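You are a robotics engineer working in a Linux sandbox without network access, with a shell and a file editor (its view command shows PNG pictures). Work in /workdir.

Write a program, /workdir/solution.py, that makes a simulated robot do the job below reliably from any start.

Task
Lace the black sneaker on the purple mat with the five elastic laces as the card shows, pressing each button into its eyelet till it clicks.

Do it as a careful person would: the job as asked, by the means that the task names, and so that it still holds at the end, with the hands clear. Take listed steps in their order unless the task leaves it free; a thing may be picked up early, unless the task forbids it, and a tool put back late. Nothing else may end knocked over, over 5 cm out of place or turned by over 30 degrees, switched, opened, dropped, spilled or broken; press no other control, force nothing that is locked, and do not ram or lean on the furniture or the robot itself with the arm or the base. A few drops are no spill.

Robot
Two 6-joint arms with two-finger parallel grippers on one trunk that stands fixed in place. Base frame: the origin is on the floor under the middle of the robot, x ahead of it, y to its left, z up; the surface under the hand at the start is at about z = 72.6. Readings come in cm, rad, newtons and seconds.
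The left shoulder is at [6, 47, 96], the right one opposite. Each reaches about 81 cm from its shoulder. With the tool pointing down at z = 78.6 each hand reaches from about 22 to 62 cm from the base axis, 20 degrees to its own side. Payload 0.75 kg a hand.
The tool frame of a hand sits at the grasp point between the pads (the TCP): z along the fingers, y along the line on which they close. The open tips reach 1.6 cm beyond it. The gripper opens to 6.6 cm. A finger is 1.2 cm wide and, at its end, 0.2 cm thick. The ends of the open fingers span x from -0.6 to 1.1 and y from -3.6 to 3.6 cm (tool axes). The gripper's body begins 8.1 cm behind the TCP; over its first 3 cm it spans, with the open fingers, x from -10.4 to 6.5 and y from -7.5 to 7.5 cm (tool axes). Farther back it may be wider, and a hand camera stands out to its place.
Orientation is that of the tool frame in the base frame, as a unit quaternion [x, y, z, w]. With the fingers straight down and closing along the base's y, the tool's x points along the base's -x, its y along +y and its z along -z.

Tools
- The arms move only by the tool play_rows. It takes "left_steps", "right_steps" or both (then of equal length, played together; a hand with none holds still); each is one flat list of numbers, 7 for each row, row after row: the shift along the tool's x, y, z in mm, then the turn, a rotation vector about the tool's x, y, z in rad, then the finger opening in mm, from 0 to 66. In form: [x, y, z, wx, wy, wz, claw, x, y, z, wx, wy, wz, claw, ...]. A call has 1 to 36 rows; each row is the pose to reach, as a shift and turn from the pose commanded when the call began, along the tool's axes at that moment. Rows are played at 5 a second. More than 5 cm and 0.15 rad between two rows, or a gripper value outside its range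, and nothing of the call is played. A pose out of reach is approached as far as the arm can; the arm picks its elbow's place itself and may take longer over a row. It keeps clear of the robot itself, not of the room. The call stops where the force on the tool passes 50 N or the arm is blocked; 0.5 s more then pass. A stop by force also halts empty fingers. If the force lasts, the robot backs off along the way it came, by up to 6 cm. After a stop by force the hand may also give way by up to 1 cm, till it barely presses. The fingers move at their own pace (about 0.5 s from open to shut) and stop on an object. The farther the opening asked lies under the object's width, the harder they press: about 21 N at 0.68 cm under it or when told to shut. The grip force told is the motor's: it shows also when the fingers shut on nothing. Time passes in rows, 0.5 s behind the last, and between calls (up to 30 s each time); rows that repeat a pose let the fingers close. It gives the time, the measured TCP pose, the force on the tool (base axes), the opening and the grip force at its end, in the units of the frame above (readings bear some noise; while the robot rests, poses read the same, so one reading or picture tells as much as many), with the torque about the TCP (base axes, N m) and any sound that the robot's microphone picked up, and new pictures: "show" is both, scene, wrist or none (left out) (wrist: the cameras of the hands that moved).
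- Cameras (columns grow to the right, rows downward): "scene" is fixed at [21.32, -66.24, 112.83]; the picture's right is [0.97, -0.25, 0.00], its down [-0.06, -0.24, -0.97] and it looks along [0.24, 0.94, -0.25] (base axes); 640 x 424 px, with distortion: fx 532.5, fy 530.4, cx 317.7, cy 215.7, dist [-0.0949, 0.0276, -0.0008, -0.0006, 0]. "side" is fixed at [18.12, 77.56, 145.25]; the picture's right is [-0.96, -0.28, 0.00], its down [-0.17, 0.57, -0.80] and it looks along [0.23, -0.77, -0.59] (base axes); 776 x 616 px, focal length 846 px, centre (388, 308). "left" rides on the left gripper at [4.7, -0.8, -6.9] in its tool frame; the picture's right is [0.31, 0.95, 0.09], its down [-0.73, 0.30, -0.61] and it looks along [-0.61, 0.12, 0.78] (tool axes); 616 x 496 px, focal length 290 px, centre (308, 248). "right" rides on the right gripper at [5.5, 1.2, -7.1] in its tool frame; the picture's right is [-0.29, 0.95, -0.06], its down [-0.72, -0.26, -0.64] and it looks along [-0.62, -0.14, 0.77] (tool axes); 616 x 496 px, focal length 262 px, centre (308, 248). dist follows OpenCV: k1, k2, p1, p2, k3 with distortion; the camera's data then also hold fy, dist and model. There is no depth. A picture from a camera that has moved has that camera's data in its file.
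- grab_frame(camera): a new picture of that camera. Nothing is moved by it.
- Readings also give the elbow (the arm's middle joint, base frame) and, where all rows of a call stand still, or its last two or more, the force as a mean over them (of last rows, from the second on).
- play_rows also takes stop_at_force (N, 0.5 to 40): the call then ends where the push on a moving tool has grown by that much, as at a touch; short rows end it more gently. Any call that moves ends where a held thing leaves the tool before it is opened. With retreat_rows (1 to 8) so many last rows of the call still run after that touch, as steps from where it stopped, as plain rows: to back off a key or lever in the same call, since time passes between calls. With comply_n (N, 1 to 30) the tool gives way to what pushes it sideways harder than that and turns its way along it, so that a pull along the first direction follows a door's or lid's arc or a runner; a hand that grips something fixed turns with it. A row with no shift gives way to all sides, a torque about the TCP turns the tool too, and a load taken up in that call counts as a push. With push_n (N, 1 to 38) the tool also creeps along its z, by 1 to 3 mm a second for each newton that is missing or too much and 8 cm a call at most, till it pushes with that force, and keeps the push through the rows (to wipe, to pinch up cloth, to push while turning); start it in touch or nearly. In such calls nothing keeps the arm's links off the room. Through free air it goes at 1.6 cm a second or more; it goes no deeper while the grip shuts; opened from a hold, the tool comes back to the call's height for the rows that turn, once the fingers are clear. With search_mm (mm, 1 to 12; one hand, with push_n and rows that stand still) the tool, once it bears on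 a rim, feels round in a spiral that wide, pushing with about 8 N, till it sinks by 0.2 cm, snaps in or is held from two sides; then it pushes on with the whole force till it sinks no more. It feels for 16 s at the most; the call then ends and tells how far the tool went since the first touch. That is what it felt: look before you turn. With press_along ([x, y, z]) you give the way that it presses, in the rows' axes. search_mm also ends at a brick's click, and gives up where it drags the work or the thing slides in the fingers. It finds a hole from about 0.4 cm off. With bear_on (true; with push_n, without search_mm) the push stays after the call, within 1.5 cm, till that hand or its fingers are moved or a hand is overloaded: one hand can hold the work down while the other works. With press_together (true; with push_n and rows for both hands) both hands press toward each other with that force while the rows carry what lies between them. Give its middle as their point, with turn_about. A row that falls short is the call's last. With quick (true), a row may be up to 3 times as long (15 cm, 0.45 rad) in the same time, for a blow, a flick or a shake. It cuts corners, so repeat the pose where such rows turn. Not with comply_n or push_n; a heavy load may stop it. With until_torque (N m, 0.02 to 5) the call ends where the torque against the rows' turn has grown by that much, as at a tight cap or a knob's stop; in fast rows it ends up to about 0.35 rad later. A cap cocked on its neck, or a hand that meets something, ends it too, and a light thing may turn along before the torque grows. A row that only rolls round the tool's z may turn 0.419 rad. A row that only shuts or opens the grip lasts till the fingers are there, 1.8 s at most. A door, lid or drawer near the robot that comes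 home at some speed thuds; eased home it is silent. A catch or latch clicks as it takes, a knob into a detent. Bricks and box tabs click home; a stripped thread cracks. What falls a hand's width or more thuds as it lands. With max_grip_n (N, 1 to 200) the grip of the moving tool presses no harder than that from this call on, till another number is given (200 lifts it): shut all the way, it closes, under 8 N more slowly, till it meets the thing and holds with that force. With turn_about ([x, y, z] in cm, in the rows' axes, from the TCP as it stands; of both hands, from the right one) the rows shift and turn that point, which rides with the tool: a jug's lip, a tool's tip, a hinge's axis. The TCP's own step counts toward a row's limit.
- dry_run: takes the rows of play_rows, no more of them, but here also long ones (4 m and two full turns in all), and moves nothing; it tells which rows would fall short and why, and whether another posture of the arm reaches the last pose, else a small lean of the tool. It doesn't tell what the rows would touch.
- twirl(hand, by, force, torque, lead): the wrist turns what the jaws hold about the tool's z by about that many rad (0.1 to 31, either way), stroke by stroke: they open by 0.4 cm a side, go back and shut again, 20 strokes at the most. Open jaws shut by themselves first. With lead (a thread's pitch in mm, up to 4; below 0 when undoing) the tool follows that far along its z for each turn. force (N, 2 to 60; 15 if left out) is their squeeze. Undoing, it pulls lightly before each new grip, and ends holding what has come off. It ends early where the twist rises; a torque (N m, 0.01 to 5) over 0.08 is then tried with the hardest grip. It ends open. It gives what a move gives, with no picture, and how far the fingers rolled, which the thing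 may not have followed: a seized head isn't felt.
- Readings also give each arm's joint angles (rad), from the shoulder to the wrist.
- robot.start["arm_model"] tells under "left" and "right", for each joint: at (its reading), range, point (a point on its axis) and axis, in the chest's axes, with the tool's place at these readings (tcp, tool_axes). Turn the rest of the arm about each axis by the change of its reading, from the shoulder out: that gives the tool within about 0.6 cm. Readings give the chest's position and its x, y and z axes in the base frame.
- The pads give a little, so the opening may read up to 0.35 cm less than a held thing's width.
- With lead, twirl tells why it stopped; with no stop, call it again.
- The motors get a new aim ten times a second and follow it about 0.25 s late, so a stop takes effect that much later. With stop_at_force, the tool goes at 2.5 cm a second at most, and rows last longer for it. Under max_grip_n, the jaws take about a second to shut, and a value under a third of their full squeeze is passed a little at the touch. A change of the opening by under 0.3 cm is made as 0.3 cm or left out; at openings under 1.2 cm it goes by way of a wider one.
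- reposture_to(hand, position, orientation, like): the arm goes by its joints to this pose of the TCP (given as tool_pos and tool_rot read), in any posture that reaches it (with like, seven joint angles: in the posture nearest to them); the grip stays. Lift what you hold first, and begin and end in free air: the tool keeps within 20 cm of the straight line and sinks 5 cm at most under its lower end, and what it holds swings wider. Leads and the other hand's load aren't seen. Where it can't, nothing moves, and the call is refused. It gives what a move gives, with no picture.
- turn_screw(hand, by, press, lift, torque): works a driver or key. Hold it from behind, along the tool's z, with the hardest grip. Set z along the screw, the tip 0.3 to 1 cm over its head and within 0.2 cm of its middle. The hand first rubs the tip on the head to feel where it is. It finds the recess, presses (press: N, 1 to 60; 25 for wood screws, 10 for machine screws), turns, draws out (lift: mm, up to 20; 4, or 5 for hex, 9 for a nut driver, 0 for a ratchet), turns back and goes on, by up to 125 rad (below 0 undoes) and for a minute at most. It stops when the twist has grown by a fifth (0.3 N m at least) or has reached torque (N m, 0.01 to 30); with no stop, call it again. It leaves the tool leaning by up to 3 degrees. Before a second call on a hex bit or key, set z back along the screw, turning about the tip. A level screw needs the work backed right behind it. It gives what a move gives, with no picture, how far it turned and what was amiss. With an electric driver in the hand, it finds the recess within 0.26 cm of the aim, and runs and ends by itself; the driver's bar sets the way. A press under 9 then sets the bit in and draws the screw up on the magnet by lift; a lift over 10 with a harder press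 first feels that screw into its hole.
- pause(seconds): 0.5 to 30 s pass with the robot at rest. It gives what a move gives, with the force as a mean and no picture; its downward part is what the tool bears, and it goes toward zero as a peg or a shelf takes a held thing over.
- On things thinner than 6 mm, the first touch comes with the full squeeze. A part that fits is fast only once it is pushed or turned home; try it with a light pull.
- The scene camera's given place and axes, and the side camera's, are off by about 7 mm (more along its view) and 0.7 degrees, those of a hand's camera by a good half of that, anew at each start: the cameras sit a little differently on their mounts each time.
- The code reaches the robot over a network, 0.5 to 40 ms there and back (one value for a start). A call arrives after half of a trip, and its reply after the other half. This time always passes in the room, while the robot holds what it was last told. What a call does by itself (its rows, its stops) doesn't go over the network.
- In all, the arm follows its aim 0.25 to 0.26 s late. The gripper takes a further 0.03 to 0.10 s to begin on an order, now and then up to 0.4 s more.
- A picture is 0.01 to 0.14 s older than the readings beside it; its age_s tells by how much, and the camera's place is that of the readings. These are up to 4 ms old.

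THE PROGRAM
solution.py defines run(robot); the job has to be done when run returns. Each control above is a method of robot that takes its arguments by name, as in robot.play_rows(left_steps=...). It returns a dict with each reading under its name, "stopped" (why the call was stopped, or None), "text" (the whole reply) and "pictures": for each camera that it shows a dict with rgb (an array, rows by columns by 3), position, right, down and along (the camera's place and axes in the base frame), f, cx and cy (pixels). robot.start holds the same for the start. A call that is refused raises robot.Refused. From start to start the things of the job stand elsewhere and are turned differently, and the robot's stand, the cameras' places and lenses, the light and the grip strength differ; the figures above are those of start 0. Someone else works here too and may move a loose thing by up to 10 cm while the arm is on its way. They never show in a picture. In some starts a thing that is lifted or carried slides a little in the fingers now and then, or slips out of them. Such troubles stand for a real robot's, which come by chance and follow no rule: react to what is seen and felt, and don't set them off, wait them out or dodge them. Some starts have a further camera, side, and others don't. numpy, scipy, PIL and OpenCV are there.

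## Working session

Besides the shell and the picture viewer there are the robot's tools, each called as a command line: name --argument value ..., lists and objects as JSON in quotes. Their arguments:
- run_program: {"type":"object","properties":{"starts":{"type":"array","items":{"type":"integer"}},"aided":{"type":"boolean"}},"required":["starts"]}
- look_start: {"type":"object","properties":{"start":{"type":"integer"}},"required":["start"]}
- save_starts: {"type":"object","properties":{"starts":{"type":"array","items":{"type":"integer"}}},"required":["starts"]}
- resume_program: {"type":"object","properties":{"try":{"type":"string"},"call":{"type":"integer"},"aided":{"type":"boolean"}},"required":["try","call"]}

Start 0 reads:
time_s: 0.0
left_tool_pos: [35.6, 39.02, 104.71]
left_tool_rot: [0.001, 1.0, 0.001, -0.004]
left_contact_force: [0.2, -0.7, 0.3]
left_wrist_torque: [-0.03, 0.0, 0.0]
left_finger_gap: 6.6
left_grip_force: 0.0
left_joint angles: [0.262, -0.168, 0.0, 1.801, 0.002, 1.517, 0.26]
left_elbow: [6.91, 46.79, 126.58]
right_tool_pos: [35.34, -0.84, 96.23]
right_tool_rot: [0.0, 1.0, -0.007, -0.005]
right_contact_force: [-0.6, 0.0, 0.0]
right_wrist_torque: [-0.03, 0.02, 0.02]
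right_finger_gap: 6.6
right_grip_force: 0.1
right_joint angles: [1.004, 0.77, 0.0, 0.707, 0.002, 1.682, 1.002]
right_elbow: [19.51, -25.82, 113.41]
chest position: [-0.01, 0.01, 95.98]
chest axes: [[1.0, -0.0003, 0.0], [0.0003, 1.0, 0.0], [0.0, 0.0, 1.0]]
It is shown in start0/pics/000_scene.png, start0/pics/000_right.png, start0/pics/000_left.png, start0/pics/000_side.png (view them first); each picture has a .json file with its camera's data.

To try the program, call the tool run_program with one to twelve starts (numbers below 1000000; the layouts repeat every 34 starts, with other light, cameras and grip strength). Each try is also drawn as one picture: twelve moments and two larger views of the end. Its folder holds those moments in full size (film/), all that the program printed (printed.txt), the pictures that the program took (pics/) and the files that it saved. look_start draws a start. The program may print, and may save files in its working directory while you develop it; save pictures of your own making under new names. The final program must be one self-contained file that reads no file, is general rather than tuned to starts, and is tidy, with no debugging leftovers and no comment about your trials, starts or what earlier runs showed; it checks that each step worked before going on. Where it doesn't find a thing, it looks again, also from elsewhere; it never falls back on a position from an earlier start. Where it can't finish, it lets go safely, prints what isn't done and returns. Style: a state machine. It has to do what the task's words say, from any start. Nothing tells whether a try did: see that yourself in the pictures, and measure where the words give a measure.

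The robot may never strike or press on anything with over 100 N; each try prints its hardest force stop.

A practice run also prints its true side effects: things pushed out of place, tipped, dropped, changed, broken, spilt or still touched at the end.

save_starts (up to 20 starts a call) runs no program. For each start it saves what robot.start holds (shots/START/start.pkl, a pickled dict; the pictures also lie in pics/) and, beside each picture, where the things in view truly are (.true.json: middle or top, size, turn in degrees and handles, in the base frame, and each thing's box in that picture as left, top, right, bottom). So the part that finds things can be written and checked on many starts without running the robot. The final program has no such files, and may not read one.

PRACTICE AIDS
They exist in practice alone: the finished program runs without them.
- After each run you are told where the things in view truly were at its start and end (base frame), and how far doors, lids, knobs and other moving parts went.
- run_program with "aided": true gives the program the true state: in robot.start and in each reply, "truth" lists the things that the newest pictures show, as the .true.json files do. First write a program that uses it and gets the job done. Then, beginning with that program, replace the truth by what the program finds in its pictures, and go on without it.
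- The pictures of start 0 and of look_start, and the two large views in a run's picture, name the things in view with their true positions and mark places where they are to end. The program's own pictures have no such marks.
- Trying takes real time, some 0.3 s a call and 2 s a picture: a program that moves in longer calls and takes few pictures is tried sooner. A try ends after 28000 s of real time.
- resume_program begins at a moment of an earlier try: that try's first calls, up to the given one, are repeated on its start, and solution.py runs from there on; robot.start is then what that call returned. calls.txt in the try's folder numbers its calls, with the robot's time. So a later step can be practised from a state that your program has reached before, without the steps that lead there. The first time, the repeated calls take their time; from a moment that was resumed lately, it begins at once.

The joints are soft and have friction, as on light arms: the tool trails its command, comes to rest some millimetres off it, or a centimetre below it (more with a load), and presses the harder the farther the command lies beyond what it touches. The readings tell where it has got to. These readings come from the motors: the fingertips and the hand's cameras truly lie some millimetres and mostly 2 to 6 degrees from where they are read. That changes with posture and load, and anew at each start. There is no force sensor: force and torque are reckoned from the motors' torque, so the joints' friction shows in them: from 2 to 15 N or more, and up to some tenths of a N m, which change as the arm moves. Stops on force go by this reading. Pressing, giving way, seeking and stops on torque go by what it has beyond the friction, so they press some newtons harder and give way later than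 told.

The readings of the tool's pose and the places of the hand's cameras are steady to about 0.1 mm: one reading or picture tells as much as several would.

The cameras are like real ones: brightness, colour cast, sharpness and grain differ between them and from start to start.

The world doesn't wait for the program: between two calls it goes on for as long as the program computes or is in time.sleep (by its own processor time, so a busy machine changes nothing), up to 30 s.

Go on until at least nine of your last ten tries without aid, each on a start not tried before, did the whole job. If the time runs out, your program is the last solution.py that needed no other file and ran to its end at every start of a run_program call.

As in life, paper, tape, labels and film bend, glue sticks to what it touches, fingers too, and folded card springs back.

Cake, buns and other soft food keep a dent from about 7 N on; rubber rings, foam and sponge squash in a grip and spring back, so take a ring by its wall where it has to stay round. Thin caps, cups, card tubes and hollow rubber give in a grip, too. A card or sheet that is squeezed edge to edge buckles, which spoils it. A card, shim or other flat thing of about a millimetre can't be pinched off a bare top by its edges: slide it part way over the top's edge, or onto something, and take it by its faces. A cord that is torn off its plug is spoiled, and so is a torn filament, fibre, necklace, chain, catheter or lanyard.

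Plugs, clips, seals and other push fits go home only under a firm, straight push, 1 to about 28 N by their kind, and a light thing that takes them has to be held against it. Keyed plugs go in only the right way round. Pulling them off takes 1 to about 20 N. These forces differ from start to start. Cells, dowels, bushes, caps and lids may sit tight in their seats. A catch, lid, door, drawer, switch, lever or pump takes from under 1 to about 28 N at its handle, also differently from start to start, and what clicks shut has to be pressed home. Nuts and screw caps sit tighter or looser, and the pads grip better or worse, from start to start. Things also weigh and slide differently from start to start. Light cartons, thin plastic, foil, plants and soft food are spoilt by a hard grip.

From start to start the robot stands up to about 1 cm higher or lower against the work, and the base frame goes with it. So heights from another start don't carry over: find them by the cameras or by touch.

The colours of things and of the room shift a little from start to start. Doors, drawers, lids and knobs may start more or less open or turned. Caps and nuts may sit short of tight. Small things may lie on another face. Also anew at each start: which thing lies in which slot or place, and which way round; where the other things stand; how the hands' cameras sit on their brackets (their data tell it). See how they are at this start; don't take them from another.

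```bash
cd /workdir; ls -laR . | head -60; cat start0/pics/*.json; nproc; free -g; python3 -V
```

```text
.:
total 16
drwxr-xr-x  4 agent agent 4096 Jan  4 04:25 .
drwxr-xr-x 22 root  root  4096 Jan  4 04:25 ..
drwxr-xr-x  2 agent agent 4096 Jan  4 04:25 pics
drwxr-xr-x  3 agent agent 4096 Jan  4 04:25 start0

./pics:
total 8
drwxr-xr-x 2 agent agent 4096 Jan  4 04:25 .
drwxr-xr-x 4 agent agent 4096 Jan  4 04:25 ..

./start0:
total 12
drwxr-xr-x 3 agent agent 4096 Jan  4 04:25 .
drwxr-xr-x 4 agent agent 4096 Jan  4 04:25 ..
drwxr-xr-x 2 agent agent 4096 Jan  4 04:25 pics

./start0/pics:
total 1716
drwxr-xr-x 2 agent agent   4096 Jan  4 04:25 .
drwxr-xr-x 3 agent agent   4096 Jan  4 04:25 ..
-rw-r--r-- 1 agent agent    196 Jan  1  1970 000_left.json
-rw-r--r-- 1 agent agent 389670 Jan  1  1970 000_left.png
-rw-r--r-- 1 agent agent    194 Jan  1  1970 000_right.json
-rw-r--r-- 1 agent agent 367628 Jan  1  1970 000_right.png
-rw-r--r-- 1 agent agent    277 Jan  1  1970 000_scene.json
-rw-r--r-- 1 agent agent 353153 Jan  1  1970 000_scene.png
-rw-r--r-- 1 agent agent    196 Jan  1  1970 000_side.json
-rw-r--r-- 1 agent agent 610605 Jan  1  1970 000_side.png
{"position": [30.91, 38.29, 111.65], "right": [-0.3036, 0.9488, -0.0868], "down": [0.7374, 0.2917, 0.6092], "along": [0.6033, 0.121, -0.7882], "f": 289.8, "cx": 308.0, "cy": 248.0, "age_s": 0.031}{"position": [29.95, 0.49, 103.47], "right": [0.2951, 0.9544, 0.0459], "down": [0.7297, -0.256, 0.634], "along": [0.6168, -0.1536, -0.7719], "f": 261.5, "cx": 308.0, "cy": 248.0, "age_s": 0.045}{"position": [21.32, -66.24, 112.83], "right": [0.9683, -0.2498, 0.0], "down": [-0.0629, -0.2436, -0.9678], "along": [0.2418, 0.9371, -0.2516], "f": 532.5, "cx": 317.7, "cy": 215.7, "fy": 530.4, "dist": [-0.0949, 0.0276, -0.0008, -0.0006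, 0], "model": "radial", "age_s": 0.031}{"position": [18.12, 77.56, 145.25], "right": [-0.9596, -0.2813, 0.0], "down": [-0.1672, 0.5706, -0.804], "along": [0.2261, -0.7715, -0.5946], "f": 846.2, "cx": 388.0, "cy": 308.0, "age_s": 0.015}2
               total        used        free      shared  buff/cache   available
Mem:               3           0           3           0           0           3
Swap:              0           0           0
Python 3.13.15
```

View /workdir/start0/pics/000_scene.png

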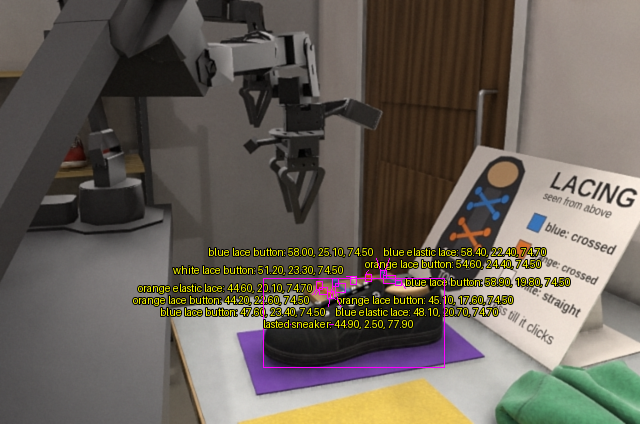

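View /workdir/start0/pics/000_right.png

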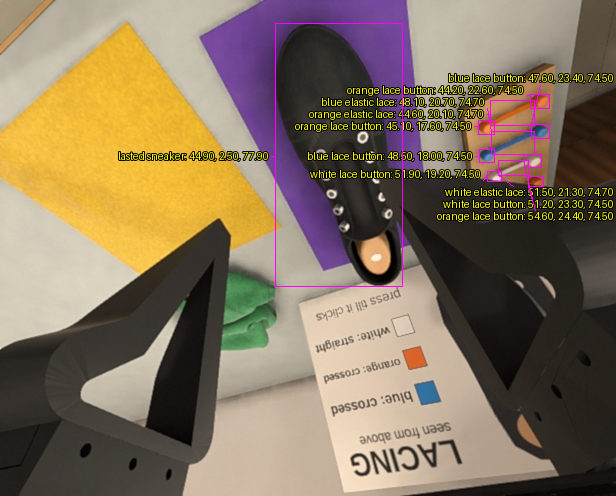

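View /workdir/start0/pics/000_left.png

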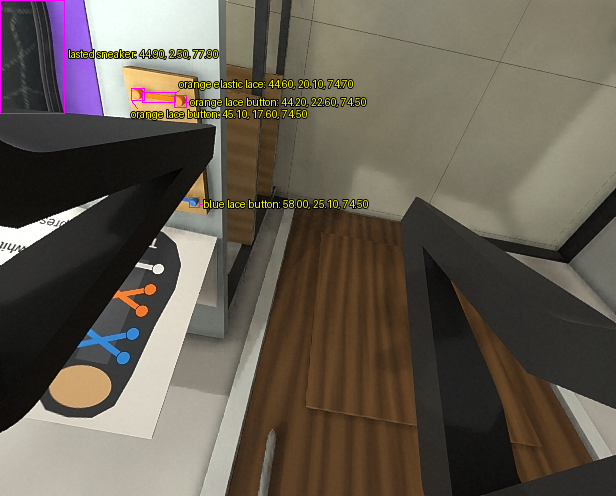

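View /workdir/start0/pics/000_side.png

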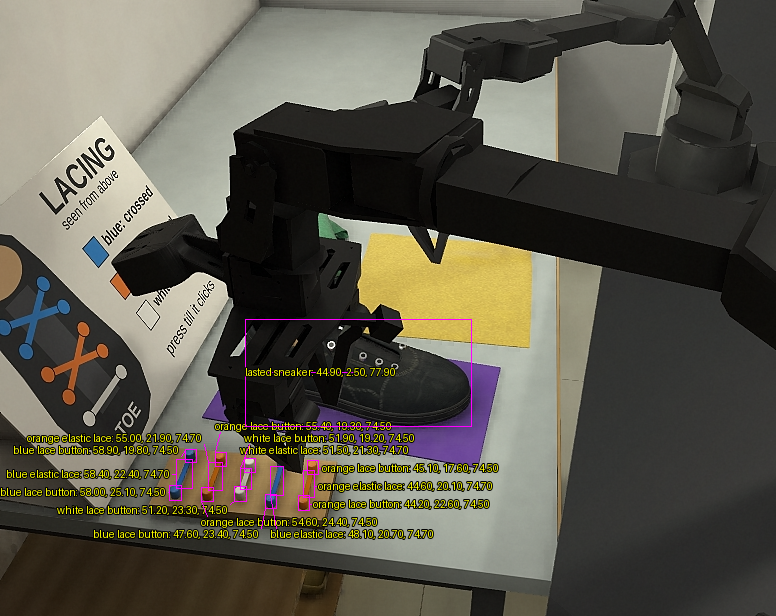

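save_starts --starts '[0,1,2,3,4,5,6,7,8,9,10,11,12,13,14,15,16,17,18,19]'

```text
shots/0: start.pkl, pics/000_scene.true.json, pics/000_right.true.json, pics/000_left.true.json, pics/000_side.true.json
shots/1: start.pkl, pics/000_scene.true.json, pics/000_right.true.json, pics/000_left.true.json, pics/000_side.true.json
shots/2: start.pkl, pics/000_scene.true.json, pics/000_right.true.json, pics/000_left.true.json, pics/000_side.true.json
shots/3: start.pkl, pics/000_scene.true.json, pics/000_right.true.json, pics/000_left.true.json, pics/000_side.true.json
shots/4: start.pkl, pics/000_scene.true.json, pics/000_right.true.json, pics/000_left.true.json, pics/000_side.true.json
shots/5: start.pkl, pics/000_scene.true.json, pics/000_right.true.json, pics/000_left.true.json, pics/000_side.true.json
shots/6: start.pkl, pics/000_scene.true.json, pics/000_right.true.json, pics/000_left.true.json, pics/000_side.true.json
shots/7: start.pkl, pics/000_scene.true.json, pics/000_right.true.json, pics/000_left.true.json, pics/000_side.true.json
shots/8: start.pkl, pics/000_scene.true.json, pics/000_right.true.json, pics/000_left.true.json, pics/000_side.true.json
shots/9: start.pkl, pics/000_scene.true.json, pics/000_right.true.json, pics/000_left.true.json, pics/000_side.true.json
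shots/10: start.pkl, pics/000_scene.true.json, pics/000_right.true.json, pics/000_left.true.json, pics/000_side.true.json
shots/11: start.pkl, pics/000_scene.true.json, pics/000_right.true.json, pics/000_left.true.json, pics/000_side.true.json
shots/12: start.pkl, pics/000_scene.true.json, pics/000_right.true.json, pics/000_left.true.json, pics/000_side.true.json
shots/13: start.pkl, pics/000_scene.true.json, pics/000_right.true.json, pics/000_left.true.json, pics/000_side.true.json
shots/14: start.pkl, pics/000_scene.true.json, pics/000_right.true.json, pics/000_left.true.json, pics/000_side.true.json
shots/15: start.pkl, pics/000_scene.true.json, pics/000_right.true.json, pics/000_left.true.json, pics/000_side.true.json
shots/16: start.pkl, pics/000_scene.true.json, pics/000_right.true.json, pics/000_left.true.json, pics/000_side.true.json
shots/17: start.pkl, pics/000_scene.true.json, pics/000_right.true.json, pics/000_left.true.json, pics/000_side.true.json
shots/18: start.pkl, pics/000_scene.true.json, pics/000_right.true.json, pics/000_left.true.json, pics/000_side.true.json
shots/19: start.pkl, pics/000_scene.true.json, pics/000_right.true.json, pics/000_left.true.json, pics/000_side.true.json
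```

save_starts --starts '[20,21,22,23,24,25,26,27,28,29,30,31,32,33]'

```text
shots/20: start.pkl, pics/000_scene.true.json, pics/000_right.true.json, pics/000_left.true.json, pics/000_side.true.json
shots/21: start.pkl, pics/000_scene.true.json, pics/000_right.true.json, pics/000_left.true.json, pics/000_side.true.json
shots/22: start.pkl, pics/000_scene.true.json, pics/000_right.true.json, pics/000_left.true.json, pics/000_side.true.json
shots/23: start.pkl, pics/000_scene.true.json, pics/000_right.true.json, pics/000_left.true.json, pics/000_side.true.json
shots/24: start.pkl, pics/000_scene.true.json, pics/000_right.true.json, pics/000_left.true.json, pics/000_side.true.json
shots/25: start.pkl, pics/000_scene.true.json, pics/000_right.true.json, pics/000_left.true.json, pics/000_side.true.json
shots/26: start.pkl, pics/000_scene.true.json, pics/000_right.true.json, pics/000_left.true.json, pics/000_side.true.json
shots/27: start.pkl, pics/000_scene.true.json, pics/000_right.true.json, pics/000_left.true.json, pics/000_side.true.json
shots/28: start.pkl, pics/000_scene.true.json, pics/000_right.true.json, pics/000_left.true.json, pics/000_side.true.json
shots/29: start.pkl, pics/000_scene.true.json, pics/000_right.true.json, pics/000_left.true.json, pics/000_side.true.json
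shots/30: start.pkl, pics/000_scene.true.json, pics/000_right.true.json, pics/000_left.true.json, pics/000_side.true.json
shots/31: start.pkl, pics/000_scene.true.json, pics/000_right.true.json, pics/000_left.true.json, pics/000_side.true.json
shots/32: start.pkl, pics/000_scene.true.json, pics/000_right.true.json, pics/000_left.true.json, pics/000_side.true.json
shots/33: start.pkl, pics/000_scene.true.json, pics/000_right.true.json, pics/000_left.true.json, pics/000_side.true.json
```

```bash
cd /workdir; ls shots/0 shots/0/pics; cat shots/0/pics/000_right.true.json; echo; python3 -c "
import pickle
s=pickle.load(open('shots/0/start.pkl','rb'))
for k,v in s.items():
    if k=='pictures':
        for c,p in v.items(): print(c,{a:(b.shape if a=='rgb' else b) for a,b in p.items()})
    else: print(k,':',v)
"; pip list 2>/dev/null
```

```text
shots/0:
pics
start.pkl

shots/0/pics:
000_left.json
000_left.png
000_left.true.json
000_right.json
000_right.png
000_right.true.json
000_scene.json
000_scene.png
000_scene.true.json
000_side.json
000_side.png
000_side.true.json
{"time_s": 0.0, "things": [{"name": "white elastic lace", "centre": [51.5, 21.3, 74.7], "corners": [[51.2, 23.3, 74.7], [51.9, 19.2, 74.7], [51.9, 19.2, 74.7], [51.2, 23.3, 74.7]], "top_z": 74.7, "box": [498, 160, 528, 175]}, {"name": "white lace button", "centre": [51.2, 23.3, 74.5], "size": [1.1, 1.1, 1.9], "yaw": -80.0, "tilt": 0, "foot_top_z": [73.5, 75.4], "box": [524, 154, 541, 167]}, {"name": "white lace button", "centre": [51.9, 19.2, 74.5], "size": [1.1, 1.1, 1.9], "yaw": -80.0, "tilt": 0, "foot_top_z": [73.5, 75.4], "box": [487, 171, 501, 181]}, {"name": "orange elastic lace", "centre": [44.6, 20.1, 74.7], "corners": [[44.2, 22.6, 74.7], [45.1, 17.6, 74.7], [45.1, 17.6, 74.7], [44.2, 22.6, 74.7]],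 "top_z": 74.7, "box": [490, 100, 534, 125]}, {"name": "orange lace button", "centre": [44.2, 22.6, 74.5], "size": [1.1, 1.1, 1.9], "yaw": -80.0, "tilt": 0, "foot_top_z": [73.5, 75.4], "box": [530, 94, 549, 108]}, {"name": "orange lace button", "centre": [45.1, 17.6, 74.5], "size": [1.1, 1.1, 1.9], "yaw": -80.0, "tilt": 0, "foot_top_z": [73.5, 75.4], "box": [478, 120, 494, 134]}, {"name": "orange elastic lace", "centre": [55.0, 21.9, 74.7], "corners": [[54.6, 24.4, 74.7], [55.4, 19.3, 74.7], [55.4, 19.3, 74.7], [54.6, 24.4, 74.7]], "top_z": 74.7}, {"name": "orange lace button", "centre": [54.6, 24.4, 74.5], "size": [1.1, 1.1, 1.9], "yaw": -80.0, "tilt": 0, "foot_top_z": [73.5, 75.4], "box": [528, 176, 543, 186]}, {"name": "orange lace button", "centre": [55.4, 19.3, 74.5], "size": [1.1, 1.1, 1.9], "yaw": -80.0, "tilt": 0, "foot_top_z": [73.5, 75.4]}, {"name": "blue elastic lace", "centre": [58.4, 22.4, 74.7], "corners": [[58.0, 25.1, 74.7], [58.9, 19.8, 74.7], [58.9, 19.8, 74.7], [58.0, 25.1, 74.7]], "top_z": 74.7}, {"name": "blue lace button", "centre": [58.0, 25.1, 74.5], "size": [1.1, 1.1, 1.9], "yaw": -80.0, "tilt": 0, "foot_top_z": [73.5, 75.4]}, {"name": "blue lace button", "centre": [58.9, 19.8, 74.5], "size": [1.1, 1.1, 1.9], "yaw": -80.0, "tilt": 0, "foot_top_z": [73.5, 75.4]}, {"name": "blue elastic lace", "centre": [48.1, 20.7, 74.7], "corners": [[47.6, 23.4, 74.7], [48.5, 18.0, 74.7], [48.5, 18.0, 74.7], [47.6, 23.4, 74.7]], "top_z": 74.7, "box": [491, 131, 534, 154]}, {"name": "blue lace button", "centre": [47.6, 23.4, 74.5], "size": [1.1, 1.1, 1.9], "yaw": -80.0, "tilt": 0, "foot_top_z": [73.5, 75.4], "box": [531, 124, 549, 138]}, {"name": "blue lace button", "centre": [48.5, 18.0, 74.5], "size": [1.1, 1.1, 1.9], "yaw": -80.0, "tilt": 0, "foot_top_z": [73.5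, 75.4], "box": [479, 149, 494, 162]}, {"name": "lasted sneaker", "centre": [44.9, 2.5, 77.9], "size": [28.8, 9.9, 10.0], "yaw": -178.0, "tilt": 0, "foot_top_z": [72.9, 83.0], "box": [275, 23, 402, 286]}]}
stopped : None
text : time_s: 0.0
left_tool_pos: [35.6, 39.02, 104.71]
left_tool_rot: [0.001, 1.0, 0.001, -0.004]
left_contact_force: [0.2, -0.7, 0.3]
left_wrist_torque: [-0.03, 0.0, 0.0]
left_finger_gap: 6.6
left_grip_force: 0.0
left_joint angles: [0.262, -0.168, 0.0, 1.801, 0.002, 1.517, 0.26]
left_elbow: [6.91, 46.79, 126.58]
right_tool_pos: [35.34, -0.84, 96.23]
right_tool_rot: [0.0, 1.0, -0.007, -0.005]
right_contact_force: [-0.6, 0.0, 0.0]
right_wrist_torque: [-0.03, 0.02, 0.02]
right_finger_gap: 6.6
right_grip_force: 0.1
right_joint angles: [1.004, 0.77, 0.0, 0.707, 0.002, 1.682, 1.002]
right_elbow: [19.51, -25.82, 113.41]
chest position: [-0.01, 0.01, 95.98]
chest axes: [[1.0, -0.0003, 0.0], [0.0003, 1.0, 0.0], [0.0, 0.0, 1.0]]
time_s : 0.0
left_tool_pos : [35.6, 39.02, 104.71]
left_tool_rot : [0.001, 1.0, 0.001, -0.004]
left_contact_force : [0.2, -0.7, 0.3]
left_wrist_torque : [-0.03, 0.0, 0.0]
left_finger_gap : 6.6
left_grip_force : 0.0
left_joint angles : [0.262, -0.168, 0.0, 1.801, 0.002, 1.517, 0.26]
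left_elbow : [6.91, 46.79, 126.58]
right_tool_pos : [35.34, -0.84, 96.23]
right_tool_rot : [0.0, 1.0, -0.007, -0.005]
right_contact_force : [-0.6, 0.0, 0.0]
right_wrist_torque : [-0.03, 0.02, 0.02]
right_finger_gap : 6.6
right_grip_force : 0.1
right_joint angles : [1.004, 0.77, 0.0, 0.707, 0.002, 1.682, 1.002]
right_elbow : [19.51, -25.82, 113.41]
chest position : [-0.01, 0.01, 95.98]
chest axes : [[1.0, -0.0003, 0.0], [0.0003, 1.0, 0.0], [0.0, 0.0, 1.0]]
scene {'position': array([ 21.32, -66.24, 112.83]), 'right': array([ 0.9683, -0.2498,  0.    ]), 'down': array([-0.0629, -0.2436, -0.9678]), 'along': array([ 0.2418,  0.9371, -0.2516]), 'f': 532.5, 'cx': 317.7, 'cy': 215.7, 'fy': 530.4, 'dist': array([-0.0949,  0.0276, -0.0008, -0.0006,  0.    ]), 'model': 'radial', 'age_s': 0.031, 'rgb': (424, 640, 3)}
right {'position': array([ 29.95,   0.49, 103.47]), 'right': array([0.2951, 0.9544, 0.0459]), 'down': array([ 0.7297, -0.256 ,  0.634 ]), 'along': array([ 0.6168, -0.1536, -0.7719]), 'f': 261.5, 'cx': 308.0, 'cy': 248.0, 'age_s': 0.045, 'rgb': (496, 616, 3)}
left {'position': array([ 30.91,  38.29, 111.65]), 'right': array([-0.3036,  0.9488, -0.0868]), 'down': array([0.7374, 0.2917, 0.6092]), 'along': array([ 0.6033,  0.121 , -0.7882]), 'f': 289.8, 'cx': 308.0, 'cy': 248.0, 'age_s': 0.031, 'rgb': (496, 616, 3)}
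side {'position': array([ 18.12,  77.56, 145.25]), 'right': array([-0.9596, -0.2813,  0.    ]), 'down': array([-0.1672,  0.5706, -0.804 ]), 'along': array([ 0.2261, -0.7715, -0.5946]), 'f': 846.2, 'cx': 388.0, 'cy': 308.0, 'age_s': 0.015, 'rgb': (616, 776, 3)}
arm_model : {'left': {'at': [0.26215, -0.16738, 0.0, 1.80101, 0.00122, 1.51704, 0.2597], 'range': [[-3.05433, 3.05433], [-1.81514, 1.22173], [0.0, 0.0], [0.03491, 3.10669], [-3.05433, 3.05433], [-1.8326, 2.19911], [-3.05433, 3.05433]], 'point': [[6.0, 47.0, -4.8], [6.0, 47.0, 0.0], [6.0, 47.0, 0.0], [6.84, 46.77, 30.57], [26.12, 41.6, 29.32], [35.76, 39.01, 28.69], [35.67, 39.03, 18.21]], 'axis': [[0.0, 0.0, -1.0], [0.2591, 0.9658, 0.0], [0.0, 0.0, 0.0], [0.2591, 0.9658, 0.0], [-0.9639, 0.2586, 0.0629], [0.2591, 0.9659, -0.0011], [0.0092, -0.0013, 1.0]], 'slides': [False, False, False, False, False, False, False], 'tcp': [35.59, 39.04, 8.71], 'tool_axes': [[-1.0, 0.0016, 0.0084], [0.0016, 1.0, 0.0013], [-0.0084, 0.0013, -1.0]]}, 'right': {'at': [1.00444, 0.77056, 0.0, 0.70651, 0.00157, 1.68197, 1.00269], 'range': [[-3.05433, 3.05433], [-1.81514, 1.22173], [0.0, 0.0], [0.03491, 3.10669], [-3.05433, 3.05433], [-1.8326, 2.19911], [-3.05433, 3.05433]], 'point': [[6.0, -47.0, -4.81], [6.0, -47.0, 0.0], [6.0, -47.0, 0.0], [19.5, -25.76, 17.38], [30.19, -8.96, 19.25], [35.53, -0.56, 20.19], [35.42, -0.7, 9.72]], 'axis': [[0.0, 0.0, 1.0], [-0.8438, 0.5366, 0.0], [0.0, 0.0, 0.0], [-0.8438, 0.5366, 0.0], [0.5342, 0.8401, 0.0936], [-0.8439, 0.5365, 0.0015], [-0.0107, -0.014, -0.9998]], 'slides': [False, False, False, False, False, False, False], 'tcp': [35.33, -0.84, 0.22], 'tool_axes': [[-1.0, -0.0011, 0.0099], [-0.0012, 0.9999, -0.0139], [-0.0099, -0.014, -0.9999]]}}
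```

```bash
cd /workdir; mkdir -p tools view; cat > tools/overview.py <<'E'
import pickle, json, glob, numpy as np
from PIL import Image, ImageDraw
for s in range(34):
    st=pickle.load(open(f'shots/{s}/start.pkl','rb'))
    th={}
    for f in glob.glob(f'shots/{s}/pics/*.true.json'):
        for t in json.load(open(f))['things']:
            th[(t['name'],tuple(t['centre']))]=t
    sh=[t for t in th.values() if 'sneaker' in t['name']]
    b=[t for t in th.values() if 'button' in t['name']]
    c=np.array([t['centre'] for t in b])
    others=set(t['name'] for t in th.values() if 'lace' not in t['name'])
    print(s,list(st['pictures']),[(t['centre'],t['size'],t['yaw'],t['foot_top_z']) for t in sh],len(b),c.mean(0).round(1) if len(b) else None,b[0]['yaw'] if b else None, others, st['left_tool_pos'],st['right_tool_pos'])
for cam,n in (('right',0),('scene',0),('left',0)):
  for part in range(3):
    ims=[]
    for s in range(part*12,min(34,part*12+12)):
        st=pickle.load(open(f'shots/{s}/start.pkl','rb'))
        im=Image.fromarray(st['pictures'][cam]['rgb']).resize((492,396)); ImageDraw.Draw(im).text((5,5),str(s),fill=(255,0,0)); ims.append(im)
    M=Image.new('RGB',(492*4,396*3))
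    for i,im in enumerate(ims): M.paste(im,(i%4*492,i//4*396))
    M.save(f'view/ov_{cam}_{part}.png')
E
python3 tools/overview.py; python3 -c "import scipy,cv2,numpy;print(scipy.__version__,cv2.__version__,numpy.__version__)"; python3 -c "import matplotlib"; python3 -c "import mujoco"; which gcc g++
```

```text
0 ['scene', 'right', 'left', 'side'] [([44.9, 2.5, 77.9], [28.8, 9.9, 10.0], -178.0, [72.9, 83.0])] 10 [51.5 21.3 74.5] -80.0 {'lasted sneaker'} [35.6, 39.02, 104.71] [35.34, -0.84, 96.23]
1 ['scene', 'right', 'left', 'side'] [([41.0, -5.9, 77.5], [28.8, 9.9, 10.0], 174.0, [72.4, 82.5])] 10 [51.6  9.8 74. ] -99.0 {'lasted sneaker'} [36.47, 20.5, 104.16] [33.43, -11.64, 101.93]
2 ['scene', 'right', 'left', 'side'] [([41.8, -15.8, 77.7], [28.8, 9.9, 10.0], 177.0, [72.7, 82.7])] 10 [46.5  1.8 74.3] -99.0 {'lasted sneaker'} [33.82, 10.54, 104.88] [31.72, -15.94, 106.38]
3 ['scene', 'right', 'left', 'side'] [([40.4, -13.3, 78.4], [28.8, 9.9, 10.0], 176.0, [73.4, 83.4])] 10 [51.1  1.4 75. ] -92.0 {'lasted sneaker'} [32.97, 13.01, 101.83] [37.15, -19.09, 100.16]
4 ['scene', 'right', 'left', 'side'] [([42.4, 1.8, 78.7], [28.8, 9.9, 10.0], -171.0, [73.7, 83.7])] 10 [43.5 18.2 75.2] -84.0 {'lasted sneaker'} [41.54, 34.86, 101.8] [35.1, -4.02, 96.94]
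5 ['scene', 'right', 'left', 'side'] [([44.4, -0.4, 77.5], [28.8, 9.9, 10.0], -175.0, [72.5, 82.5])] 10 [33.2 16.  74.1] -83.0 {'lasted sneaker'} [34.13, 24.12, 108.16] [34.77, -6.42, 99.74]
6 ['scene', 'right', 'left', 'side'] [([43.1, -11.4, 77.5], [28.8, 9.9, 10.0], -180.0, [72.5, 82.5])] 10 [42.7  4.6 74. ] -88.0 {'lasted sneaker'} [32.09, 15.01, 102.4] [32.79, -13.37, 100.92]
7 ['scene', 'right', 'left', 'side'] [([42.8, -5.7, 78.1], [28.8, 9.9, 10.0], 175.0, [73.0, 83.1])] 10 [42.  13.  74.6] -85.0 {'lasted sneaker'} [34.59, 23.58, 103.2] [34.63, -6.97, 99.05]
8 ['scene', 'right', 'left', 'side'] [([41.7, -4.6, 78.2], [28.8, 9.9, 10.0], 175.0, [73.2, 83.2])] 10 [35.2 12.4 74.7] -85.0 {'lasted sneaker'} [35.46, 22.28, 106.67] [34.45, -8.02, 96.5]
9 ['scene', 'right', 'left', 'side'] [] 10 [41.6 13.3 74. ] -80.0 set() [34.34, 23.88, 104.34] [28.08, -7.48, 108.72]
10 ['scene', 'right', 'left', 'side'] [([41.1, -6.0, 78.0], [28.8, 9.9, 10.0], 179.0, [73.0, 83.0])] 10 [38.6 10.4 74.5] -93.0 {'lasted sneaker'} [33.51, 25.05, 103.79] [34.94, -5.57, 101.32]
11 ['scene', 'right', 'left', 'side'] [([39.9, -4.9, 78.2], [28.8, 9.9, 10.0], 178.0, [73.1, 83.2])] 10 [52.6 13.4 74.7] -94.0 {'lasted sneaker'} [34.37, 23.85, 103.92] [34.56, -7.34, 96.45]
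12 ['scene', 'right', 'left', 'side'] [([39.8, 3.4, 78.2], [28.8, 9.9, 10.0], -165.0, [73.1, 83.2])] 10 [33.7 18.8 74.7] -72.0 {'lasted sneaker'} [28.6, 35.92, 104.05] [35.36, -0.32, 96.29]
13 ['scene', 'right', 'left', 'side'] [([45.7, -11.3, 77.7], [28.8, 9.9, 10.0], 174.0, [72.7, 82.7])] 10 [44.3  7.8 74.2] -94.0 {'lasted sneaker'} [31.14, 16.98, 105.58] [34.1, -9.38, 99.77]
14 ['scene', 'right', 'left', 'side'] [([46.6, 0.1, 79.1], [28.8, 9.9, 10.0], -170.0, [74.0, 84.1])] 10 [38.7 15.8 75.6] -75.0 {'lasted sneaker'} [31.81, 27.25, 109.38] [35.33, -1.41, 97.32]
15 ['scene', 'right', 'left', 'side'] [([43.2, -8.2, 77.9], [28.8, 9.9, 10.0], 170.0, [72.9, 82.9])] 10 [42.4  8.6 74.5] -105.0 {'lasted sneaker'} [34.48, 23.67, 102.72] [33.3, -12.05, 103.41]
16 ['scene', 'right', 'left', 'side'] [([44.0, -9.2, 78.1], [28.8, 9.9, 10.0], -178.0, [73.1, 83.1])] 10 [38.3  6.4 74.7] -88.0 {'lasted sneaker'} [30.3, 18.4, 108.09] [27.22, -9.95, 106.93]
17 ['scene', 'right', 'left', 'side'] [([42.8, 2.3, 79.1], [28.8, 9.9, 10.0], -172.0, [74.1, 84.2])] 10 [34.8 17.9 75.7] -83.0 {'lasted sneaker'} [30.58, 35.16, 106.08] [35.34, -0.27, 97.36]
18 ['scene', 'right', 'left', 'side'] [([39.5, -6.3, 78.7], [28.8, 9.9, 10.0], 179.0, [73.7, 83.7])] 10 [52.4 10.  75.2] -96.0 {'lasted sneaker'} [35.32, 22.5, 107.78] [34.87, -5.81, 102.69]
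19 ['scene', 'right', 'left', 'side'] [] 10 [42.6  6.8 73.9] -66.0 set() [37.62, 18.33, 101.65] [33.08, -12.54, 105.43]
20 ['scene', 'right', 'left', 'side'] [([43.1, -1.6, 78.9], [28.8, 9.9, 10.0], -174.0, [73.8, 83.9])] 10 [39.2 15.6 75.4] -85.0 {'lasted sneaker'} [33.38, 25.3, 108.28] [35.25, -2.47, 97.12]
21 ['scene', 'right', 'left', 'side'] [([46.7, -14.5, 78.6], [28.8, 9.9, 10.0], -172.0, [73.6, 83.7])] 10 [47.5  4.  75.2] -79.0 {'lasted sneaker'} [26.64, 11.45, 106.73] [33.16, -12.33, 103.24]
22 ['scene', 'right', 'left', 'side'] [([43.5, -7.3, 79.1], [28.8, 9.9, 10.0], 176.0, [74.1, 84.1])] 10 [36.1 11.1 75.6] -99.0 {'lasted sneaker'} [28.95, 20.53, 110.46] [33.39, -11.82, 104.57]
23 ['scene', 'right', 'left', 'side'] [([44.6, -1.6, 78.2], [28.8, 9.9, 10.0], -173.0, [73.2, 83.2])] 10 [40.8 14.2 74.7] -87.0 {'lasted sneaker'} [35.61, 27.12, 108.5] [35.04, -4.59, 96.52]
24 ['scene', 'right', 'left', 'side'] [([40.2, -7.7, 78.9], [28.8, 9.9, 10.0], 177.0, [73.9, 83.9])] 10 [34.2  9.4 75.4] -93.0 {'lasted sneaker'} [37.58, 18.34, 100.18] [34.38, -8.25, 100.14]
25 ['scene', 'right', 'left', 'side'] [([42.3, 0.5, 78.6], [28.8, 9.9, 10.0], -170.0, [73.5, 83.6])] 10 [42.1 15.9 75.1] -80.0 {'lasted sneaker'} [33.24, 25.49, 109.92] [35.07, -4.68, 96.87]
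26 ['scene', 'right', 'left', 'side'] [([44.6, -5.4, 78.9], [28.8, 9.9, 10.0], -177.0, [73.9, 83.9])] 10 [43.4 11.2 75.4] -85.0 {'lasted sneaker'} [35.3, 22.58, 105.87] [35.17, -3.94, 97.21]
27 ['scene', 'right', 'left', 'side'] [([41.3, -4.3, 78.5], [28.8, 9.9, 10.0], -174.0, [73.5, 83.5])] 10 [49.2 15.7 75.1] -78.0 {'lasted sneaker'} [33.77, 24.68, 107.59] [34.78, -6.61, 96.87]
28 ['scene', 'right', 'left', 'side'] [] 10 [34.  11.4 75.1] -96.0 set() [30.7, 17.63, 106.51] [27.84, -8.28, 108.83]
29 ['scene', 'right', 'left', 'side'] [] 10 [41.4  0.6 74.7] -97.0 set() [32.27, 14.49, 100.53] [27.26, -10.0, 105.93]
30 ['scene', 'right', 'left', 'side'] [([40.3, -5.8, 77.7], [28.8, 9.9, 10.0], -180.0, [72.7, 82.7])] 10 [48.6 11.9 74.2] -87.0 {'lasted sneaker'} [45.34, 35.98, 100.06] [35.14, -4.36, 99.72]
31 ['scene', 'right', 'left', 'side'] [([43.4, 0.2, 79.0], [28.8, 9.9, 10.0], -166.0, [74.0, 84.0])] 10 [40.6 17.8 75.6] -74.0 {'lasted sneaker'} [33.57, 32.11, 100.75] [35.18, -3.59, 102.15]
32 ['scene', 'right', 'left', 'side'] [([41.0, -6.4, 78.7], [28.8, 9.9, 10.0], 172.0, [73.6, 83.7])] 10 [42.2 11.5 75.2] -94.0 {'lasted sneaker'} [31.77, 15.74, 106.92] [34.44, -8.15, 100.58]
33 ['scene', 'right', 'left', 'side'] [([43.5, -5.4, 77.9], [28.8, 9.9, 10.0], 177.0, [72.9, 83.0])] 10 [50.  11.2 74.5] -96.0 {'lasted sneaker'} [34.41, 23.87, 106.09] [34.83, -6.13, 98.72]
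1.16.1 4.12.0 2.3.5Traceback (most recent call last):
  File "<string>", line 1, in <module>
    import matplotlib
ModuleNotFoundError: No module named 'matplotlib'
which: no gcc in (/usr/local/sbin:/usr/local/bin:/usr/sbin:/usr/bin:/sbin:/bin)
which: no g++ in (/usr/local/sbin:/usr/local/bin:/usr/sbin:/usr/bin:/sbin:/bin)
```

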